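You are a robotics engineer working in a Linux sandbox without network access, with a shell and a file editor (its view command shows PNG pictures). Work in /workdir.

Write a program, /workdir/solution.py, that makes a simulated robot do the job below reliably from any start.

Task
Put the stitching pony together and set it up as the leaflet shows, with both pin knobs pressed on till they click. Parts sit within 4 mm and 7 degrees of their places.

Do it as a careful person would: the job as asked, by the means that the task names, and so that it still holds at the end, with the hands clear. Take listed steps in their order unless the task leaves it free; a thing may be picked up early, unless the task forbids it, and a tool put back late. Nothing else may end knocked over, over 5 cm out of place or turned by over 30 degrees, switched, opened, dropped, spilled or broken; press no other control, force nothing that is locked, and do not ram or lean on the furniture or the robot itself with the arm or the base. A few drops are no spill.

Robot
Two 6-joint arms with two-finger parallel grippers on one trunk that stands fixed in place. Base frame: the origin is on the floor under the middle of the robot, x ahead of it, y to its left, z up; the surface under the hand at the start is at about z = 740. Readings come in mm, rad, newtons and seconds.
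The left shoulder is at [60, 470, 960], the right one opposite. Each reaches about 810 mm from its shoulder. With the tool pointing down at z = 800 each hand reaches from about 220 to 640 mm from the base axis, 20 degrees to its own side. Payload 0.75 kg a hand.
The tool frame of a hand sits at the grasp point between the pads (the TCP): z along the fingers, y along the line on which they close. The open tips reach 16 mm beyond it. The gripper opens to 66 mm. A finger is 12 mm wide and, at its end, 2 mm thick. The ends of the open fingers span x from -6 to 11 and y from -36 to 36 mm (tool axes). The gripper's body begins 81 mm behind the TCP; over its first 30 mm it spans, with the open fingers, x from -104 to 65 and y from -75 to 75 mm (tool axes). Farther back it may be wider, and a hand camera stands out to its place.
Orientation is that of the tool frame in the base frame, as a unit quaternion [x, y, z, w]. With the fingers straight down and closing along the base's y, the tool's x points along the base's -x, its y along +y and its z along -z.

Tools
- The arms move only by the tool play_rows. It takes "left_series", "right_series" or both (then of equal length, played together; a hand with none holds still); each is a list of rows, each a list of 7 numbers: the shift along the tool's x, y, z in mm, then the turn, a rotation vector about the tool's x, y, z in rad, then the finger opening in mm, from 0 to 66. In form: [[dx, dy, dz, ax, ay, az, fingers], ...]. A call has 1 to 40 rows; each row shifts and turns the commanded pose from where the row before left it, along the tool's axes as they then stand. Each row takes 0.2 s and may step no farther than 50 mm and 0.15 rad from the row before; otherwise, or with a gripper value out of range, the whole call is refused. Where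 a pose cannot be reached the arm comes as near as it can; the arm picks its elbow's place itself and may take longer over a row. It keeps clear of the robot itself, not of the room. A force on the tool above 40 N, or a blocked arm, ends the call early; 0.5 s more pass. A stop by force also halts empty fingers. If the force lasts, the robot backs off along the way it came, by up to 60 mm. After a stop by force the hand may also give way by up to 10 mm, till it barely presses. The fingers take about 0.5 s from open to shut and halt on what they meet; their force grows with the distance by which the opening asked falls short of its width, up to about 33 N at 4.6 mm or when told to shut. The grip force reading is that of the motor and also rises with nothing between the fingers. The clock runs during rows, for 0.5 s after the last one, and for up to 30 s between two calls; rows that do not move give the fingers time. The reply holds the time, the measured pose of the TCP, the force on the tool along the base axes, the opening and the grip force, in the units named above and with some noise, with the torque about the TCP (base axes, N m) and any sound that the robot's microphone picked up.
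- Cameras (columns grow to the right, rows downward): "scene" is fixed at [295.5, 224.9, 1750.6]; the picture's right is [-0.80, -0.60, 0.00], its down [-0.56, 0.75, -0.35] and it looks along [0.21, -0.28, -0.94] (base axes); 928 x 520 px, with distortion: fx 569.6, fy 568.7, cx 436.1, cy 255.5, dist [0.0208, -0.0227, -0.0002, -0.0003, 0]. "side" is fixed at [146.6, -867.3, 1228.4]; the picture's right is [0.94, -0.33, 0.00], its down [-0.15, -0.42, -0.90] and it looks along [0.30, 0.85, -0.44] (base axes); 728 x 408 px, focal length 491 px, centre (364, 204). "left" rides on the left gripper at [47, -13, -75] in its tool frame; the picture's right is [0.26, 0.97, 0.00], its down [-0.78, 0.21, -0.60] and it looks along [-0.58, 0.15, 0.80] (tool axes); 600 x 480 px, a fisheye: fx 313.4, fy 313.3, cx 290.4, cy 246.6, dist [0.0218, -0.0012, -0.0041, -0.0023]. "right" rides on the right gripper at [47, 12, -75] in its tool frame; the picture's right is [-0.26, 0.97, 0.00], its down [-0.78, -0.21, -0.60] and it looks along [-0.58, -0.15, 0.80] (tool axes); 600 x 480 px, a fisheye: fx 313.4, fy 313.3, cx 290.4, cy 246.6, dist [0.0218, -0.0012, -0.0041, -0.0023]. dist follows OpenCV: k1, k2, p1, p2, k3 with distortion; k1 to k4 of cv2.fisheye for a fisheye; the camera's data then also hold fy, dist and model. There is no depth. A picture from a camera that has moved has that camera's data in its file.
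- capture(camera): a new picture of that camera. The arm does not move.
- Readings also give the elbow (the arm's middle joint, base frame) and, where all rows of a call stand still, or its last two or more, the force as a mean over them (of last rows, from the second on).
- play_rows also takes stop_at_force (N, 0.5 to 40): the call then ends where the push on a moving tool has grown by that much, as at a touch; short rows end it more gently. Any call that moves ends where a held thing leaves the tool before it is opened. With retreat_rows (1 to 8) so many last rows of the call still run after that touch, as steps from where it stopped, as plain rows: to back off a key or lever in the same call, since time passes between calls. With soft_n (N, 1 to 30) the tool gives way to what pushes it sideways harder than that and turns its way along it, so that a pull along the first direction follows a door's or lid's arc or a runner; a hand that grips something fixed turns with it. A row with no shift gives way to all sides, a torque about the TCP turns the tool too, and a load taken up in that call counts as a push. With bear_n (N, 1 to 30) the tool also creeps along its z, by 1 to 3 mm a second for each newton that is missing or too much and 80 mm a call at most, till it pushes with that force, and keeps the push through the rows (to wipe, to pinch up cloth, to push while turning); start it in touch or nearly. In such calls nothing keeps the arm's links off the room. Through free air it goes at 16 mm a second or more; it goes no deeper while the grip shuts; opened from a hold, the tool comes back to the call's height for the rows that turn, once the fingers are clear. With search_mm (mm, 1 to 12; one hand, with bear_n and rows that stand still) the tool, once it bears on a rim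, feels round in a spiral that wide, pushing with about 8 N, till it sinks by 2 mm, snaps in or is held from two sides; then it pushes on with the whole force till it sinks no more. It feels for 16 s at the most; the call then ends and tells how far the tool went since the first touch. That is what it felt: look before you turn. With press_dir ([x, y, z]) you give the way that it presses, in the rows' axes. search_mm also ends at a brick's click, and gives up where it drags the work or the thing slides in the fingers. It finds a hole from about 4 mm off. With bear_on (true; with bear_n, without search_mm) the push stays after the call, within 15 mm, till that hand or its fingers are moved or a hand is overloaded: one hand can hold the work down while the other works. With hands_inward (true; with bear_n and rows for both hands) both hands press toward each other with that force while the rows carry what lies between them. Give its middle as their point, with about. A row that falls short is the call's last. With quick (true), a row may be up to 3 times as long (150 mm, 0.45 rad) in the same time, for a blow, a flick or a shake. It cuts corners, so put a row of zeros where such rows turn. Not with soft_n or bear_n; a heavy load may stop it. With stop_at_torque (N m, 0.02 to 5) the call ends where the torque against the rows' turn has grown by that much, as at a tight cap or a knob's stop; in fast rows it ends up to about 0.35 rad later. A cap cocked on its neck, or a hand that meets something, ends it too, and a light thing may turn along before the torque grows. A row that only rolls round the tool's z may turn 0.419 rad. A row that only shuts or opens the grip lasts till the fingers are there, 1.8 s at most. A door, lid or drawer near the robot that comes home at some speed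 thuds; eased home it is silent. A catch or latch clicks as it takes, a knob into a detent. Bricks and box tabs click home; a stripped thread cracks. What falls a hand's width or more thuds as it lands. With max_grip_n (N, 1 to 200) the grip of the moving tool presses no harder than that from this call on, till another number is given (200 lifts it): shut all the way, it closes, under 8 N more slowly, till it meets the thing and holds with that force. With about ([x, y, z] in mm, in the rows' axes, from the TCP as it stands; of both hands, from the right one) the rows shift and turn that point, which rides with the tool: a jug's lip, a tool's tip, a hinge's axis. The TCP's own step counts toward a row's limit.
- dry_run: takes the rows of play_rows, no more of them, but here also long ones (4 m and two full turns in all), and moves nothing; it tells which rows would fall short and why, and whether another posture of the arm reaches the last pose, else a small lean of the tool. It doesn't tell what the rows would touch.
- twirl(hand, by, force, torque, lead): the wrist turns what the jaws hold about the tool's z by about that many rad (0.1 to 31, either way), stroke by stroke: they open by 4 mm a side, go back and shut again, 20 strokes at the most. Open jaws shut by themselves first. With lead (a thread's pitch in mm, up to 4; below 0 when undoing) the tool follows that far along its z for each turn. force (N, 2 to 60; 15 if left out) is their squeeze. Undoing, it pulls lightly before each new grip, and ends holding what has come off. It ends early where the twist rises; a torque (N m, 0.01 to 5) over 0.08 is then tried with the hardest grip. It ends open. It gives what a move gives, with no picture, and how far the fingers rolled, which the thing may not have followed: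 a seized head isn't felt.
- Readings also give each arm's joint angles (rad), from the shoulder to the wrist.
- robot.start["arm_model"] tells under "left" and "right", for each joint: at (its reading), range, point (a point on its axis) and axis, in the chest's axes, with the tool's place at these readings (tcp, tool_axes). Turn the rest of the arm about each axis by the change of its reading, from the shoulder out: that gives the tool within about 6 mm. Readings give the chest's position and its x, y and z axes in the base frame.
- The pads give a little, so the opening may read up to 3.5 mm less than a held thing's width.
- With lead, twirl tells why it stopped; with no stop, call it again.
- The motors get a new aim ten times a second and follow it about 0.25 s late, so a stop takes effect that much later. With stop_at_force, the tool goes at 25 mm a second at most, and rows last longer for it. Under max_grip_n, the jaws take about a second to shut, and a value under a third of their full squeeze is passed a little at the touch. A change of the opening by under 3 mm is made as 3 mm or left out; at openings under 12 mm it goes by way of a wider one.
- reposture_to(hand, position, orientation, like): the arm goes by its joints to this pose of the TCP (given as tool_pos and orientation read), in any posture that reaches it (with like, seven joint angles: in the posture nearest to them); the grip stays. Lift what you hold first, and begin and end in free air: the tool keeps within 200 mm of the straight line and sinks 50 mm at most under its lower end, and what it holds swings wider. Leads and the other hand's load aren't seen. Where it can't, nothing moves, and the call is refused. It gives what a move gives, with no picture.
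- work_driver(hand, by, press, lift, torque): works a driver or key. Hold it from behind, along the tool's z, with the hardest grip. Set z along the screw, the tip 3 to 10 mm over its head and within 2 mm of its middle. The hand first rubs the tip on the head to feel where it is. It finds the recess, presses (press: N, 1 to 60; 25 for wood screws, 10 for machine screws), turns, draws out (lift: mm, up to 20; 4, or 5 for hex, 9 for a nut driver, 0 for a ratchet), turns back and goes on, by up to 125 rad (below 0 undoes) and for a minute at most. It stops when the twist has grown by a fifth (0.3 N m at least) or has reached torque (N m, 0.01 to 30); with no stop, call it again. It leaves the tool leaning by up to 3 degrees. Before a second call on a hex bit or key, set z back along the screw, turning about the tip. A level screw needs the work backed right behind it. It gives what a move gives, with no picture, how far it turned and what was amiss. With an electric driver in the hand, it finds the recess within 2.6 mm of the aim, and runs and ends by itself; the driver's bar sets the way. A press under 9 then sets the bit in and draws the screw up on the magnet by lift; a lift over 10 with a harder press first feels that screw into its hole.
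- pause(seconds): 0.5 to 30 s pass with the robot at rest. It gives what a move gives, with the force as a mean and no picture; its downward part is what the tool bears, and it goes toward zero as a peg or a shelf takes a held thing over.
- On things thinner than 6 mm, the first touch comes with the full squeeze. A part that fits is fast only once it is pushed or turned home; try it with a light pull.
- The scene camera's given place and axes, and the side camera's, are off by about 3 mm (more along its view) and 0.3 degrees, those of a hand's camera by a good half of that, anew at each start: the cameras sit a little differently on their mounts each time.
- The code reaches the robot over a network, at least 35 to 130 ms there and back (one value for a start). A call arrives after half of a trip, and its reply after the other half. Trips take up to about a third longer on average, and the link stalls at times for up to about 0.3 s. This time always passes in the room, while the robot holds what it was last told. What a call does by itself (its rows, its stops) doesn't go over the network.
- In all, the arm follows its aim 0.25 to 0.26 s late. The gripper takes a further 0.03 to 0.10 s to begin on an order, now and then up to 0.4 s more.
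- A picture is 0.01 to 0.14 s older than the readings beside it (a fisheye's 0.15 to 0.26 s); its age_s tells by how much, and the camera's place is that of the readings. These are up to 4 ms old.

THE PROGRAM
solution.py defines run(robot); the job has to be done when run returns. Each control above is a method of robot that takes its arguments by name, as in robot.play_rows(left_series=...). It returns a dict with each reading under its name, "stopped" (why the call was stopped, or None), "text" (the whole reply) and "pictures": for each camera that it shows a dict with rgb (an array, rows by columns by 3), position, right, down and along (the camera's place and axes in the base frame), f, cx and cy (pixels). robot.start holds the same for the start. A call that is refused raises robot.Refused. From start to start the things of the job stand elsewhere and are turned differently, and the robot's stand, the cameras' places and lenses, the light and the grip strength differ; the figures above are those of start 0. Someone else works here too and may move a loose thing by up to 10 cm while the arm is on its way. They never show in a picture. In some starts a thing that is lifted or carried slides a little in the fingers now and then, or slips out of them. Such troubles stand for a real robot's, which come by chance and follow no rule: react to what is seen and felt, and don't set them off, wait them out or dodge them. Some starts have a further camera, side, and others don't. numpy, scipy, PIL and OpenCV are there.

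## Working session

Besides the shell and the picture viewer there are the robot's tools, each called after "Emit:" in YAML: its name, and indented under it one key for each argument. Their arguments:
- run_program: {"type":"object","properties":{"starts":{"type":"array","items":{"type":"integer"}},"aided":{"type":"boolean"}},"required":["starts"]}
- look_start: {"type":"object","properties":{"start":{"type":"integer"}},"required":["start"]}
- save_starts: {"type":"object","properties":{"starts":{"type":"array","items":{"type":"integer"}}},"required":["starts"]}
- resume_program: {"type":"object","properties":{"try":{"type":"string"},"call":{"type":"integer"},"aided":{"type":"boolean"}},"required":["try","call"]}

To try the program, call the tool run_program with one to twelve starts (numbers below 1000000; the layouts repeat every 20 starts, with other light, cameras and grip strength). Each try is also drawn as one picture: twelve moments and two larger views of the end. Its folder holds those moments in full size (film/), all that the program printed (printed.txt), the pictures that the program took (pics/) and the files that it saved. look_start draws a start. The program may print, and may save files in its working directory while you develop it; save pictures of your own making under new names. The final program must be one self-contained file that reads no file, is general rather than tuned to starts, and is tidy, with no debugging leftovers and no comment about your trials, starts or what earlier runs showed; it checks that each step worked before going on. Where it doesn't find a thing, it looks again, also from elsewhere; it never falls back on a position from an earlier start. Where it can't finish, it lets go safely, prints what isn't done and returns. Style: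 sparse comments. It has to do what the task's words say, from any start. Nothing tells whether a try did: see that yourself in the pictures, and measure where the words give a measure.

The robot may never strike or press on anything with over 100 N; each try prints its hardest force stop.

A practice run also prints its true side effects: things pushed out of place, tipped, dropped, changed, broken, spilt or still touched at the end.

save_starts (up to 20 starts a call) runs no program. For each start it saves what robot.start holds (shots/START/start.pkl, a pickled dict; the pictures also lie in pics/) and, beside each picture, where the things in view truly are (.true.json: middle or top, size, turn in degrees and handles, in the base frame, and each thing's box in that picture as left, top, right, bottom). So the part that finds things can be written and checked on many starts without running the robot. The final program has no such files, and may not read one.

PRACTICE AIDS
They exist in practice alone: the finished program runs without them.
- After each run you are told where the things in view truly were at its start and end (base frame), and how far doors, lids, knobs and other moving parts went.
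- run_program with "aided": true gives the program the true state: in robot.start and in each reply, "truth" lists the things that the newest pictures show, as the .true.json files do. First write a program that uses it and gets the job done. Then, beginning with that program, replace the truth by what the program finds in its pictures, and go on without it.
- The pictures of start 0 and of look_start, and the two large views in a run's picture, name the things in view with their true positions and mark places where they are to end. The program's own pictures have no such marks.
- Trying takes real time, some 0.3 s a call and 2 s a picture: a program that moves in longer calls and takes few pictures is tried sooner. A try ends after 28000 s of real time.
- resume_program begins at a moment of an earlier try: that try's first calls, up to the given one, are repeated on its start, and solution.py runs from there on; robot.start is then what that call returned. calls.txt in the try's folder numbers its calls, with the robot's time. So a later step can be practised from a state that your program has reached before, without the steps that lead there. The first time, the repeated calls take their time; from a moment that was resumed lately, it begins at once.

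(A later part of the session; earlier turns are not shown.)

```bash
cd /workdir; wc -l src/*.py; cat src/z_main.py
```

```text
   321 src/a_geom.py
   176 src/b_parts.py
   103 src/c_robot.py
   151 src/d_view.py
   189 src/e_fit.py
   341 src/f_world.py
   273 src/g_find.py
   199 src/h_arm.py
   258 src/i_plan.py
   170 src/j_route.py
   172 src/k_look.py
   366 src/l_handle.py
   350 src/z_main.py
  3069 total
# ---------------------------------------------------------------- the job

class Job(Worker):
    def __init__(self, robot):
        super().__init__(robot)
        self.surveyed, self.inspected, self.current, self.vetted = False, False, self.seats[0], {}

    def loose(self):
        return [thing for thing in self.scene.parts if thing.found and not thing.seat]

    def lying_on(self, thing):
        lifts = poses(np.outer([0, 6, 14, 28], EZ), np.tile(np.eye(3), (4, 1, 1))) @ thing.pose
        clear = {other: gaps(thing.shape, lifts, other.shape, other.pose, 1) for other in self.loose() if other is not thing}
        return [other for other, gap in clear.items() if gap.min() < min(gap[0], 0) - 2]

    def start_station(self, thing, room, grasps=None):
        way, within = EZ * 30, None
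        for seat in self.seats:
            left, aside, tilt = seat.gauge(thing.pose)
            if seat.kind is thing.kind and not seat.thing and -5 < left < seat.travel and aside < 6 and tilt < 15 * DEG:
                way, within = seat.outward * (seat.travel + 10 - left), seat
        station = Station(self.scene, thing.kind, thing.pose, room, way, seat=within, grasps=grasps)
        for G in thing.shunned:
            D = inv(G) @ thing.kind.alike[:, None] @ station.grasps.T
            turned = 3 - np.trace(D[..., :3, :3], axis1=2, axis2=3)
            station.cost += 4 * np.exp(-(norm(D[..., :3, 3]) / 15) ** 2 - 4 * turned)
        return station

    def seat_stations(self, kind, room):
        return [seat_station(self.scene, seat, room, short, seat.charge + (short and 3 + short / 15))
                for seat in self.seats if seat.kind is kind and not seat.thing for short in (0, *seat.shorts)]

    def before(self, kind, siblings=False):
        """The empty seats that are filled before the turn of a kind."""
        turn = next(k for k, step in enumerate(self.steps) if any(seat.kind is kind for seat in step))
        turn += siblings and len(self.steps[turn]) > 1
        return [seat for step in self.steps[:turn] for seat in step if not seat.thing]

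    def future(self, thing, siblings=False, cleared=True):
        """The room as it will be when a thing's turn comes."""
        earlier = self.before(thing.kind)
        gone = [other for other in self.loose() if cleared and any(seat.kind is other.kind for seat in earlier)]
        drift = [(seat.kind.shape, shifted(seat.place(), d)) for seat in earlier if siblings
                 and seat.kind in (JAW, COVER, BAR) for d in grid((-12, 12), (-15, 15), 0)]
        return Room(self.scene, [thing] + gone, drift, self.before(thing.kind, siblings))

    def awkwardness(self, seats, T):
        """How hard each of the seats is to get at with the base at T; the draw bar has to be taken as it lies."""
        def price(seat, short):
            filled = [other for other in self.before(seat.kind, True) if other is not seat]
            station = seat_station(self.scene, seat, Room(self.scene, self.loose(), filled=filled), short)
            if seat.kind is BAR:
                station.cost += 9 * (heights(PALM, pose(EZ * TABLE) @ BAR.alike[:, None] @ station.grasps.T).max(0) < 6)
            return station.price() + short / 8
        base, marks = self.scene.base, np.full(len(seats), 20.)
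        stands, base.T = base.T, T
        for k, seat in enumerate(seats):
            for short in (0, *seat.shorts):
                if marks[k] > 3 + short / 8:
                    marks[k] = min(marks[k], price(seat, short))
        base.T = stands
        return marks

    def drags(self, room, radii):
        """Ways to drag the base by its mortises, as (end pose, move)."""
        base, ways = self.scene.base, spin(2, np.arange(8) * np.pi / 4)[:, :, 0]
        steps = np.unique(np.multiply.outer(radii, ways).reshape(-1, 3), axis=0)
        start = Station(self.scene, BASE_BY_MORTISES, base.T, room, EZ * 5, 4.)
        for step, turn in itertools.product(steps, (0, -8, 8, -16, 16)) if start.best() else ():
            T = shifted(base.T, step) @ pose(R=rz(turn * DEG))
            if keeps_clear(base, room, np.array([blend(base.T, T, t) for t in (.3, .6, 1.1)])).all():
                end = Station(self.scene, BASE_BY_MORTISES, T, room, EZ * 5, 4.)
                for hops in filter(None, [chain(start, [end], most=1)]):
                    yield T, functools.partial(self.fetch, base, hops[0])

    def base_pushes(self, room):
        """Ways to push the base with the fingertips, as (end pose, move)."""
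        base = self.scene.base
        ways = [(arm, *way) for arm in self.arms.values() for way in zip(*nudges(base, room, arm.limb))]
        ways.sort(key=lambda way: way[3])
        for k in distinct(BASE, np.array([way[4] for way in ways]).reshape(-1, 4, 4), 40, 15, 4 * DEG):
            arm, tool, shift, _, end = ways[k]
            yield end, functools.partial(self.nudge, arm, base, tool, shift, end)

    def bring_base(self):
        """Moves the empty base, no farther than need be, if some of its seats are hard to reach; False if it stays."""
        base, room = self.scene.base, Room(self.scene, [self.scene.base])
        if base.nudged > 6 or any(seat.thing for seat in self.seats):
            return False
        marks, chosen = self.awkwardness(self.seats, base.T), None
        note('  BASE', marks)
        hard = list(itertools.compress(self.seats, marks > 4))
        for ways in (self.drags(room, (0, 20, 40)), self.drags(room, (70, 100)), self.base_pushes(room)):
            ways = list(ways) if marks.max() > 8 else []
            ways.sort(key=lambda way: self.awkwardness(hard, way[0]).sum() + np.dot(BASE.apart(way[0], base.T), (.01, 1)))
            for T, move in ways[:6]:
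                there = self.awkwardness(self.seats, T)
                if there.sum() < marks.sum() - 3:
                    marks, chosen = there, move
                    note('DRAG', T[:3, 3] - base.T[:3, 3], between(base.T, T)[5] / DEG, marks)
        if chosen:
            base.nudged += 1
            chosen()
        return bool(chosen)

    def plan(self, thing, direct=True):
        """Hops that take a thing to a seat; if not direct, the first ends where it can wait for its turn."""
        start = self.start_station(thing, Room(self.scene, [thing]))
        goals = self.seat_stations(thing.kind, self.future(thing))
        if self.lying_on(thing) or not start.best():
            return None
        hops, relays = direct and chain(start, goals, most=1, ceiling=9), []
        for _ in range(3):
            if not hops or hops[0].cost > 25:
                room = self.future(thing, not direct, False)
                relays += relay_stations(start, room) + rack_stations(self.scene, thing.kind, room)
                hops = chain(start, goals, relays, direct=direct)
        return hops

    def rank(self, seats):
        """Charges each of the seats for how much harder, once filled, it makes the others to get at."""
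        def price(seat, *filled):
            return min(seat_station(self.scene, seat, Room(self.scene, self.loose(), filled=filled)).price(), 20)
        harms = [sum(price(other, seat) - price(other) for other in seats if other is not seat and not other.kind.turned)
                 for seat in seats]
        for seat, harm in zip(seats, harms):
            seat.charge = 3 * (harm - min(harms))

    def fill(self, seats):
        """Makes one move toward filling one of the seats."""
        self.rank(seats)
        things = [thing for thing in self.scene.parts if not thing.seat and any(seat.kind is thing.kind for seat in seats)]
        plans = [(self.plan(thing), thing) for thing in things if thing.found]
        hops, thing = min(plans, key=lambda plan: plan[0][0].cost if plan[0] else np.inf, default=(None, None))
        if hops:
            note('PLAN', thing.kind.name, [hop.hand for hop in hops], hops[0].cost, 'grasp', hops[0].grasp[:3, 3], hops[0].grasp[:3, 2], hops[0].width, hops[-1].end.short)
            return self.fetch(thing, hops[0])
        for thing in things:
            if not thing.found and thing.searches < 4:
                return self.find_again(thing)
        found = [thing for thing in things if thing.found]
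        if not any(self.free(thing) for thing in found) and not any(self.shuffle(thing) for thing in found):
            for thing in found:
                thing.lose()
            raise Trouble('no way to place the %s' % things[0].kind.name)

    def prepare(self):
        """Makes one move toward getting within reach what would be out of it later; False if none is needed."""
        for thing in [self.scene.base] + self.loose():
            if thing not in self.vetted or has_moved(thing, self.vetted[thing], 10, 15):
                if self.bring_base() if thing is self.scene.base else self.bring_part(thing):
                    return True
                self.vetted[thing] = thing.T
        return False

    def bring_part(self, thing):
        """Makes one move toward getting a part out of where the pony will hem it in; False if it stays."""
        later = self.start_station(thing, self.future(thing, True)).price()
        if later < 6:
            return False
        now = self.start_station(thing, Room(self.scene, [thing])).price()
        note('  VET', thing.kind.name, thing.middle, now, later)
        return (np.isinf(later) or now < later - 2) and self.stage(thing)

    def stage(self, thing, depth=2):
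        """Makes one move toward putting a thing where it can wait for its turn; False if there is none."""
        hops = self.plan(thing, direct=False)
        if not hops:
            return depth > 0 and self.free(thing, depth - 1)
        note('STAGE', thing.kind.name, [hop.hand for hop in hops], hops[0].cost, hops[0].end.T[:3, 3])
        self.fetch(thing, hops[0])
        return True

    def free(self, thing, depth=1):
        """Makes one move toward a thing becoming fit to be picked up; False if there is none."""
        if self.lying_on(thing):
            return any(self.stage(other, depth) for other in self.lying_on(thing))
        if self.start_station(thing, Room(self.scene, [thing])).price() < 4 or thing.nudged > 7:
            return False
        near = [other for other in self.loose() if other is not thing and norm(other.middle - thing.middle) < 260]
        for frail, bearable in ((False, 9), (True, 16)):
            def start(*gone):
                return self.start_station(thing, Room(self.scene, [thing, *gone]), all_grasps(thing.kind, frail))
            station = start()
            note('  FRAIL', thing.kind.name, frail, station.price())
            if frail and station.price() < bearable:
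                return self.shuffle(thing, station.grasps)
            if start(*near).price() < min(bearable, station.price() - 1):
                near.sort(key=lambda other: (start(other).price(), norm(other.middle - thing.middle)))
                if any(self.stage(other, 0) for other in near[:2]):
                    return True
        return self.draw_near(thing)

    def shuffle(self, thing, grasps=None):
        """Picks a thing up only to set it down elsewhere, a round one upright if it can; False if it can't."""
        start = self.start_station(thing, Room(self.scene, [thing]), grasps)
        if thing.nudged > 7 or self.lying_on(thing) or not start.best():
            return False
        thing.nudged += 1
        hops = thing.kind.turned and chain(start, relay_stations(start, start.room), most=1)
        note('  SHUFFLE', thing.kind.name, hops and hops[0].cost)
        self.fetch(thing, hops[0] if hops else Hop(start, None, *start.best(), 0.))
        return True

    def pushes(self, thing, room, grasps, so_far):
        """Series of pushes, one longer than that so far, as (mark, effort, first push, end pose)."""
        _, spent, first, T = so_far
        stands, thing.T = thing.T, T
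        ways = [(arm, *way) for arm in self.arms.values() for way in zip(*nudges(thing, room, arm.limb))]
        thing.T = stands
        for arm, tool, shift, cost, end in ways:
            effort = spent + 1 + cost / 3 + norm(shift) / 80 + RNG.uniform(0, .5)
            strayed = shifted(end, 6 * unit(tool[:3, 2] * [1, 1, 0]))
            remote = min(overreach(limb.origin, strayed @ grasps).min(initial=200) for limb in self.scene.limbs.values())
            yield max(remote, -40) / 6 + effort, effort, first or (arm, thing, tool, shift, end), strayed

    def draw_near(self, thing):
        """Makes the first of a few pushes that bring a thing to where it is easier to pick up; False if it can't."""
        if not self.confirm(thing):
            return True
        thing.attach(None)
        room, grasps = Room(self.scene, [thing]), (thing.kind.alike[:, None] @ all_grasps(thing.kind).T).reshape(-1, 4, 4)
        grasps = RNG.permutation(grasps[(thing.pose @ grasps)[:, 2, 2] < -.6])[:200]
        leads, rated = [(0., 0., None, thing.T)] * 3, []
        for _ in range(4):
            series = sorted((way for lead in leads for way in self.pushes(thing, room, grasps, lead)), key=lambda way: way[0])
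            ends = np.array([way[3] for way in series]).reshape(-1, 4, 4)
            rated += [(series[k][0] + min(Station(self.scene, thing.kind, ends[k], room).price(), 16) / 2, series[k][2])
                      for k in distinct(thing.kind, ends, 20, 8, 6 * DEG)]
            leads = [series[k] for k in distinct(thing.kind, ends, 8, 25, 15 * DEG)]
            if not rated or min(mark for mark, _ in rated) < -1:
                break
        if rated:
            mark, push = min(rated, key=lambda option: option[0])
            note('NUDGE', thing.kind.name, push[0].hand, thing.middle, push[3], push[2][:3, 2], push[2][2, 3], mark, _, apply(push[4], thing.shape.middle), thing.kind.apart(push[4], thing.pose)[1] / DEG)
            self.nudge(*push)
        return bool(rated)

    def is_home(self, seat):
        left, aside, tilt = seat.gauge(seat.thing.pose)
        shift, turn = (2.5, 4.5) if seat.mends < 2 else (3.8, 6.5)
        return seat.locked or seat.clicked and np.hypot(left, aside) < shift and tilt < turn * DEG

    def mend(self, seat):
        """Makes one move toward a part sitting right; one that did so before is first looked for where it sat."""
        thing = seat.thing
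        seat.mends += 1
        if seat.mends > 12:
            raise Trouble('the %s does not sit right' % thing.kind.name)
        if seat.settled is not None:
            thing.put(seat.settled, thing.parent, 1, 1)
            seat.settled = None
        if self.confirm(thing, views=2) and not self.is_home(seat):
            left, aside, tilt = seat.gauge(thing.pose)
            note('MEND', thing.kind.name, left, aside, tilt / DEG)
            held_fast = any(other.host is seat and other.thing for other in self.seats)
            within = aside < 4.5 + left / 20 and tilt < 14 * DEG and left < seat.travel
            if seat.kind is KNOB and within and left < 1 and seat.mends > 2:
                seat.clicked = True
            elif seat.kind is WEDGE and within and seat.mends % 3 == 0:
                self.shove(self.seats[self.seats.index(seat) - 1])
            elif held_fast or within and (seat.mends % 4 or seat.kind is WEDGE):
                self.shove(seat)
            else:
                thing.unseat()

    def advance(self):
        """Makes one more move of the job; False when nothing is left."""
        if not self.surveyed:
            self.surveyed = self.survey()
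            return self.surveyed
        if not self.scene.base.found:
            self.find_again(self.scene.base)
            return self.scene.base.searches < 4 or self.scene.base.found
        for arm in self.arms.values():
            if arm.held:
                self.deliver(arm)
                return True
        self.glance()
        for thing in self.scene.things:
            if not thing.found and not thing.searches:
                self.find_again(thing)
        for step in self.steps:
            for seat in step:
                if seat.thing and not self.is_home(seat):
                    self.current, self.inspected = seat, False
                    self.mend(seat)
                    return True
                seat.settled = seat.thing and seat.thing.T
            seats = [seat for seat in step if not seat.thing]
            if seats:
                self.current, self.inspected = seats[0], False
                if not self.prepare():
                    self.fill(seats)
                return True
        if not self.inspected:
            self.inspect()
            self.inspected = True
            return True
        return False

    def inspect(self):
        """Looks the finished pony over from several sides."""
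        base, seen = self.scene.base, set()
        for x, z in ((-128, 60), (-40, 80), (0, 160), (110, 50)):
            spot = apply(base.pose, (x, 0, z))
            arm = self.nearest(spot)[0]
            self.park(self.other(arm))
            if self.peer(arm, spot + grid((-15, 15), (-15, 15), 25), self.scene.parts):
                seen.update(self.look(arm.hand, [base] + [seat.thing for seat in self.seats]))
        for thing in self.scene.parts:
            note('FINAL', thing.kind.name, thing in seen, np.array(thing.seat.gauge(thing.pose)) * [1, 1, 1 / DEG])
            if thing not in seen:
                self.examine(thing)

    def work(self):
        shaken = False
        for _ in range(240):
            try:
                if shaken:
                    shaken = False
                    self.recover()
                if not self.advance():
                    break
            except (Trouble, self.robot.Refused) as trouble:
                note('TROUBLE', trouble)
                shaken = True
                self.current.troubles += 1
                if self.current.troubles > 7:
                    print('Giving up:', trouble)
                    break
        self.finish()

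    def finish(self):
        try:
            self.recover()
            for arm in self.arms.values():
                if arm.held:
                    arm.goal = None
                    self.deliver(arm)
            self.park()
        except (Trouble, self.robot.Refused) as trouble:
            print('Could not clear away:', trouble)
        undone = [seat.kind.name for seat in self.seats if not (seat.thing and self.is_home(seat))]
        print('Not done: ' + ', '.join(undone) if undone else 'The stitching pony is set up.')


def run(robot):
    cv2.setNumThreads(1)
    Job(robot).work()
```

```bash
cd /workdir; cat src/l_handle.py
```

```text
# ---------------------------------------------------------------- handling the parts

def foremost(thing, way):
    """The middle of the end of a thing that points along way."""
    own, P = way @ thing.pose[:3, :3], thing.shape.skin
    reach = P @ (own.round() if np.abs(own).max() > .97 else own)
    return apply(thing.pose, P[reach > reach.max() - 1.2].mean(0))


def has_moved(thing, T, shift=4., turn=6.):
    distance, turned = thing.kind.apart(T, thing.T)
    return distance > shift or turned > turn * DEG


class Worker(Watcher):
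    def __init__(self, robot):
        super().__init__(robot)
        self.steps = leaflet_steps(self.scene.base)
        self.seats = [seat for step in self.steps for seat in step]

    def fetch(self, thing, hop):
        """Picks a thing up, unless a close look shows that it needs another plan."""
        arm, planned = self.arms[hop.hand], thing.T
        grasp = inv(thing.pose) @ hop.start.T @ hop.grasp

        def tool(back):
            return thing.pose @ grasp @ pose(-EZ * back)
        if not self.confirm(thing, arm, near=arm.posture(tool(BACK_OFF))) or has_moved(thing, planned, 3, 4):
            return
        self.spread(arm, hop.opening)
        thing.shunned.append(grasp)
        self.reach(arm, tool(BACK_OFF))
        shot = self.shoot(arm.hand)
        self.scene.try_reversed(shot, thing)
        if thing not in self.look(arm.hand, [self.scene.base, thing], shot) and self.scene.presence(shot, thing) < .4:
            thing.lose()
        if not thing.found or has_moved(thing, planned, 6, 8):
            del thing.shunned[-1:]
            return
        arm.glide(tool(22))
        self.look(arm.hand, [thing])
        arm.settle(tool(20), within=1.5, axis=arm.tool[:3, 2], tries=4)
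        arm.glide(tool(0))
        arm.settle(tool(0), within=1.2, tries=3)
        self.look(arm.hand, [thing])
        self.take_hold(arm, thing, hop)
        self.look(arm.hand, [thing])
        if thing is self.scene.base:
            self.drag(arm, hop.end.T @ inv(hop.start.T) @ arm.tool)
        elif not self.draw(arm, hop.start.way) and hop.start.seat:
            return self.lodge(arm, hop.start, [arm.hand])
        self.look(arm.hand, [thing])
        note('  lifted', arm.limb.width, between(grasp, inv(thing.T)) * np.repeat([1, 1 / DEG], 3))

    def take_hold(self, arm, thing, hop):
        """Shuts the fingers on a thing, which lines up between them."""
        arm.grip(0.)
        note('  gripped', arm.limb.width, hop.width)
        if abs(arm.limb.width + 1 - hop.width) > 4.5:
            raise Trouble('missed the %s' % thing.kind.name)
        arm.held, arm.hold, arm.goal, thing.searches, thing.doubted = thing, arm.limb.width, hop.end, 0, False
        self.clicked = False
        middle, axis = apply(hop.grasp, PAD), hop.grasp[:3, 1]
        across = arm.tool[:3, 1] @ thing.pose[:3, :3]
        spin_to = np.arctan2(across[1], across[0]) - np.arctan2(axis[1], axis[0]) if thing.kind.turned else 0
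        thing.attach(arm.limb.tool, pose(R=rz(spin_to)))
        thing.loosen(spread_of(thing.T, (.8, 3, .8), (4, 2, 4), middle))
        R = turn_onto(thing.T[:3, :3] @ axis, EY) @ thing.T[:3, :3]
        X = pose(apply(thing.T, middle) * [1, 0, 1] - R @ middle, R)
        self.scene.correct(thing, arm.limb.tool, X, np.linalg.inv(spread_of(X, (1e3, .3, 1e3), (1, 1e3, 1), middle)))

    def drag(self, arm, goal):
        """Slides the held thing over the table, taking some of its weight, and aims beyond by what friction keeps back."""
        aim = shifted(goal, 7 * EZ)
        for _ in range(3):
            arm.glide(aim, 6, still=1)
            miss = arm.miss(goal, TIP) * [1, 1, 0]
            note('  DRAGGED', arm.miss(goal, TIP), arm.force)
            if norm(miss) < 4:
                break
            aim = shifted(aim, -unit(miss) * min(.7 * norm(miss), 12))

    def draw(self, arm, shift):
        """Draws the held thing free; False, and back where it was, if it sticks."""
        start = arm.tool
        for T in (shifted(start, unit(shift) * min(14, norm(shift))), shifted(start, shift)):
            arm.glide(T, 6, still=1)
            note('  draw', arm.miss(T, TIP) @ unit(shift))
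            if arm.miss(T, TIP) @ unit(shift) < -6:
                arm.glide(start, 4)
                return False
        return True

    def deliver(self, arm):
        """Takes what a hand holds to its goal or, if it can't, to a free place."""
        thing, goal = arm.held, arm.goal
        if thing is self.scene.base:
            return self.leave(arm, arm.hold + 6)
        station = goal and goal.held_as(inv(thing.T), arm.hold, arm.hand) or self.refuge(arm)
        note('  deliver', thing.kind.name, 'seat' if station.seat else 'relay', station.T[:3, 3], station.T[2, :3])
        thing.attach(thing.parent, inv(station.twin(HANDS.index(arm.hand), 0)))
        arm.goal, grip = None, thing.T
        for extra in (30, 0):
            T = station.poised(extra, arm.limb, thing.T, arm.hold)
            if not extra:
                self.reach(arm, T)
            elif slack(arm.posture(T)) < 0 or station.room.arm_gap(arm.limb, arm.posture(T)[None], arm.hold, 8)[0] < 5:
                continue
            else:
                self.go(arm, arm.posture(T))
            self.look(arm.hand, [self.scene.base, thing])
            if has_moved(thing, grip, 5, 6):
                arm.goal = goal
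                return
        self.insert(arm, station) if station.seat else self.set_down(arm, station)
        if goal and not arm.held:
            del thing.shunned[-1:]

    def refuge(self, arm):
        """A station at which the held thing can be left: at rest or, failing that, as it hangs under the hand."""
        thing, room = arm.held, Room(self.scene, [arm.held])
        grasp, hanging = Grasps([inv(thing.T)], [arm.hold], [0.]), pose(R=rot(EY * np.pi)) @ thing.T
        depth = max(apply(thing.T, thing.shape.hull)[:, 2].max(), TIP[2] + 4)
        for rests in (thing.kind.rests, [shifted(hanging, EZ * depth)]):
            Ts, charges = free_places(self.scene, thing.kind, room, np.array(rests))
            charges += np.maximum(norm((Ts[:, :3, 3] - arm.limb.origin)[:, :2]) - 540, 0) / 15
            charges += norm(Ts[:, :3, 3] - thing.middle) / 150 + 10 * (thing.kind.turned & (np.abs(Ts[:, 2, 2]) < .99))
            places = (Station(self.scene, thing.kind, Ts[k], room, grasps=grasp) for k in np.argsort(charges)[:1200])
            for place in itertools.chain(rack_stations(self.scene, thing.kind, room), places):
                station = place.held_as(grasp.T[0], arm.hold, arm.hand)
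                if station and station.cost.min() < 4 + 3 * RNG.exponential():
                    return station
        raise Trouble('no place to put the %s down' % thing.kind.name)

    def feed(self, arm, tool, point, out, end, force=0.):
        """Moves the tool in to the end, pressing up to a force where it is held back; gives how far out it stays."""
        def left():
            return arm.miss(tool(0), point) @ out
        push = 3
        for s in np.r_[np.arange(left() - 3, end + 1, -3), end]:
            if left() > s:
                arm.glide(tool(s), 3)
                note('  feed', s, arm.miss(tool(s), point), arm.force)
            while left() > s + 3.2 and push <= force and not self.clicked:
                arm.press(tool(left()), point, -out * push)
                note('    push', push, arm.miss(tool(s), point), arm.force)
                push += 3 * (left() > s + 3.2)
            if left() > s + 3.2 or self.clicked:
                break
        return left()

    def let_go(self, arm, least):
        """Opens the fingers, as far as there is room, and draws them back."""
        thing, room = arm.held, self.room(arm)
        openings = np.linspace(least, np.clip(OPEN, least, least + 18 * (thing is not self.scene.base)), 5)
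        Q = np.array([arm.posture(arm.tool @ pose(-EZ * back)) for back in (0, BACK_OFF / 2, BACK_OFF)])
        gap = np.array([room.arm_gap(arm.limb, Q, opening, 6).min() for opening in openings])
        arm.follow(np.array([arm.q]))
        arm.held = None
        thing.attach(thing.seat and self.scene.base)
        arm.grip(openings[np.minimum.accumulate(gap) > gap[0] - .5][-1])
        arm.glide(arm.tool @ pose(-EZ * BACK_OFF), still=1)

    def set_down(self, arm, station):
        thing = arm.held

        def tool(s):
            return shifted(station.T, EZ * s) @ inv(thing.T)
        self.clicked = False
        arm.glide(tool(5))
        point = apply(inv(arm.tool), foremost(thing, -EZ))
        self.feed(arm, tool, point, EZ, -8)
        note('  down', between(station.T, thing.pose) * np.repeat([1, 1 / DEG], 3))
        self.leave(arm, station.opening[0])

    def leave(self, arm, opening):
        """Lets go of a thing on the table, and sees how it has come to rest."""
        thing = arm.held
        self.let_go(arm, opening)
        rest = resting(thing.kind, thing.pose, 30, 30)
        thing.put(thing.pose if rest is None else rest, None, 2.5, 3)
        if thing not in self.look(arm.hand, [thing]):
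            self.confirm(thing, arm)

    def insert(self, arm, station):
        """Feeds the held part into its seat under the eyes of both hands, and lets it go there."""
        thing, seat, other = arm.held, station.seat, self.other(arm)
        things, out = self.beside(seat) + [thing], seat.outward

        def tool(s):
            return shifted(seat.place(s), offset) @ inv(thing.T)

        def look():
            self.watch(cameras, things)
            return seat.gauge(thing.pose)
        offset, grip, left, self.clicked = np.zeros(3), thing.T, np.inf, False
        P = apply(thing.pose, thing.shape.skin)
        lead = P[P @ out < (P @ out).min() + 25]
        lead = lead[::1 + len(lead) // 16]
        sweep = [solid for T in (tool(seat.travel), tool(station.short), tool(station.short) @ pose(-EZ * BACK_OFF))
                 for solid in arm.limb.solids(q=arm.posture(T))]
        sight = unit(lead.mean(0) - arm.limb.camera.pose[:3, 3])
        helped = self.peer(other, np.vstack([lead, lead - 14 * out]), things, sweep, across=sight)
        cameras = [other.hand, arm.hand] if helped else [arm.hand]
        look()
        if seat.kind is WASHER and self.push(other, seat.host, sweep):
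            cameras = [arm.hand]
        try:
            for attempt in range(6):
                offset = unit(np.cross(out, RNG.normal(size=3))) * min(max(attempt - 1, 0), 2)
                if left < seat.travel - 3.5 and not self.draw(arm, out * (seat.travel + 6 - left)):
                    break
                arm.glide(tool(seat.travel + 6), 4)
                if attempt:
                    self.scene.try_reversed(self.shoot(cameras[0]), thing)
                if has_moved(thing, grip, 8, 9):
                    arm.goal = station
                    return self.ease(other)
                look()
                note('  doubt', np.sqrt(np.diag(thing.doubt(seat.guide))) * np.repeat([1, 1 / DEG], 3))
                point = apply(inv(arm.tool), foremost(thing, -out))
                arm.settle(tool(seat.travel + 2.5), point, .7, out)
                left = self.feed(arm, tool, point, out, seat.deep - 3.5, 0 if seat.upright else seat.force)
                if left > seat.deep and seat.upright and not self.clicked:
                    arm.feel(-out)
                    miss = arm.miss(tool(0), point)
                    left, offset = miss @ out, offset + miss - out * (miss @ out)
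                    note('  FELT', thing.kind.name, left, offset)
                if left < seat.travel - 3.5 and not self.clicked:
                    self.feed(arm, tool, point, out, station.short or -6, seat.force)
                self.jolt(seat)
                left, aside, _ = look()
                note('  gauge', left, aside, _ / DEG)
                if self.clicked or left < seat.deep and aside < (8 if left < 3 else 5):
                    break
            else:
                raise Trouble('the %s does not go in' % thing.kind.name)
            if not seat.clicked:
                self.press_on(arm, seat, tool(0), point, out)
                look()
        except Trouble:
            if not self.clicked and (not arm.holds() or self.draw(arm, tool(seat.travel + 10)[:3, 3] - arm.tool[:3, 3])):
                raise
        self.lodge(arm, station, cameras)

    def beside(self, seat):
        """The things that bear on a seat."""
        filled = [other for other in self.seats if other.thing and other is not seat]
        return [seat.holder] + [other.thing for other in filled if seat.host and seat.host in (other, other.host)]

    def jolt(self, seat):
        """Allows for the things round a seat having given way to a push."""
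        for thing in self.beside(seat)[1:]:
            thing.loosen(spread_of(thing.T, .3 + 2 * np.abs(thing.seat.out * [1, 1, 0]), .6, thing.shape.middle))

    def lodge(self, arm, station, cameras):
        """Lets go of a part in its seat, and sees how it sits."""
        thing, seat = arm.held, station.seat
        drop = abs(seat.gauge(thing.pose)[0] * seat.out[2])
        if seat.holder is self.scene.base:
            seat.thing, thing.seat, seat.clicked = thing, seat, seat.clicked or self.clicked
        self.let_go(arm, min(arm.hold + 1 + 2 * station.spare, OPEN))
        self.ease(self.other(arm))
        thing.forget(spread_of(thing.T, 1.2 + .6 * drop * np.abs(seat.out), 2, thing.shape.middle))
        seen = self.watch(cameras, self.beside(seat) + [thing])
        note('  SEATED', thing.kind.name, thing in seen, np.array(seat.gauge(thing.pose)) * [1, 1, 1 / DEG], between(seat.T, thing.T) * np.repeat([1, 1 / DEG], 3))
        if thing not in seen:
            self.confirm(thing)

    def press_on(self, arm, seat, T, point, out):
        """Presses ever harder until the catch clicks."""
        for force in range(6, 36, 4):
            if not self.clicked:
                arm.press(T, point, -out * force)
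                note('  press', force, arm.miss(T, point), arm.force)
        seat.clicked = self.clicked
        arm.press(arm.tool, point, -out)

    def touch(self, arm, thing, T, way, opening, gap):
        """Brings the fingers to a gap short of a thing; gives the pose in which they meet it."""
        touch = inv(thing.pose) @ T
        self.clicked = False
        self.spread(arm, opening)
        self.reach(arm, shifted(T, -gap * way))
        self.look(arm.hand, [self.scene.base, thing])
        return thing.pose @ touch

    def touching(self, arm, seat, keep_off=()):
        thing, out = seat.thing, seat.outward
        room, left = Room(self.scene, [thing], keep_off), max(seat.gauge(thing.pose)[0], 0)
        return touches(thing, room, arm.limb, foremost(thing, out), -out, seat.straddle, left)

    def push(self, arm, seat, keep_off=()):
        """Pushes a part home with the fingertips, and keeps them there; False if they can't get at it."""
        thing, out = seat.thing, seat.outward
        T, cost = self.touching(arm, seat, self.other(arm).limb.solids() + list(keep_off))
        note('  SHOVE', thing.kind.name, arm.hand, seat.gauge(thing.pose)[0], cost)
        if np.isinf(cost):
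            return False
        T = self.touch(arm, thing, T, -out, seat.straddle, 16)
        point, left = tip_corner(-out @ T[:3, :3]), max(seat.gauge(thing.pose)[0], 0)

        def tool(s):
            return shifted(T, out * (s - left))
        arm.settle(tool(left + 5), point, 1., out)
        arm.pushing = seat
        force = min(seat.force + 6 * seat.mends * seat.upright, 30)
        went = np.clip(left - self.feed(arm, tool, point, out, -8, force), 0, left)
        if not seat.clicked:
            self.press_on(arm, seat, tool(0), point, out)
        for moved in [thing] + [other.thing for other in self.seats if other.host is seat and other.thing]:
            moved.T = shifted(moved.T, -seat.out * went)
            moved.loosen(spread_of(moved.T, 1 + (1.5 + went / 5) * np.abs(seat.out), 1.5, moved.shape.middle))
        return True

    def ease(self, arm):
        """Takes the fingertips off the part on which they push."""
        seat, arm.pushing = arm.pushing, None
        if seat:
            arm.glide(shifted(arm.tool, seat.outward * 20), still=1)
            self.jolt(seat)
            self.look(arm.hand, self.beside(seat) + [seat.thing])
            note('  SHOVED', seat.kind.name, np.array(seat.gauge(seat.thing.pose)) * [1, 1, 1 / DEG])

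    def shove(self, seat):
        """Pushes a part home; for the washer, the other hand holds the draw bar in."""
        bar = seat.kind is WASHER and seat.host
        self.park()
        arm = min(self.arms.values(), key=lambda arm: min(self.touching(arm, seat)[1], 99) + (
            bar and min(self.touching(self.other(arm), bar)[1], 30)))
        if bar and not self.push(self.other(arm), bar) and self.push(arm, bar):
            self.ease(arm)
        if not self.push(arm, seat):
            raise Trouble('no way to push the %s home' % seat.kind.name)
        self.ease(arm)
        self.ease(self.other(arm))

    def nudge(self, arm, thing, T, shift, end):
        """Pushes or hooks a thing over the table with the side of the fingertips."""
        self.park(self.other(arm))
        T = self.touch(arm, thing, T, unit(shift), NUDGE_OPENING, 7)
        arm.settle(shifted(T, -7 * unit(shift)), within=1.5, tries=2)
        arm.glide(shifted(T, shift), 5, still=1)
        note('  nudge', arm.miss(shifted(T, shift), TIP), arm.force)
        arm.glide(shifted(arm.tool, EZ * 30 - 5 * unit(shift)), still=1)
        thing.put(end, None, 6, 8)
        thing.searches, thing.shunned, thing.nudged = 0, [], thing.nudged + 1
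        self.confirm(thing, arm)
        note('  NUDGED', thing.found, thing.middle - apply(end, thing.shape.middle), thing.kind.apart(end, thing.pose)[1] / DEG)

    def recover(self):
        """Takes stock after a trouble, and draws the empty hands back."""
        for arm in self.arms.values():
            self.ease(arm)
            if arm.held and not arm.holds():
                arm.held.lose()
                arm.held = arm.goal = None
            if not arm.held and np.abs(arm.q - PARK[arm.hand]).max() > .1:
                if arm.limb.width > arm.opening + 4:
                    arm.grip(min(arm.limb.width + 10, OPEN))
                Ts = [arm.tool] + [shifted(arm.tool, 45 * unit(EZ * up - arm.tool[:3, 2])) for up in (0, 1, 9)]
                Q = arm.posture(np.array(Ts))
                gap = self.room(arm).arm_gap(arm.limb, Q, arm.limb.width, 30)
                k = np.argmax(gap - 100 * (slack(Q) < -.04) - [5, 0, 3, 6])
                if k:
                    arm.glide(Ts[k], still=1)
```

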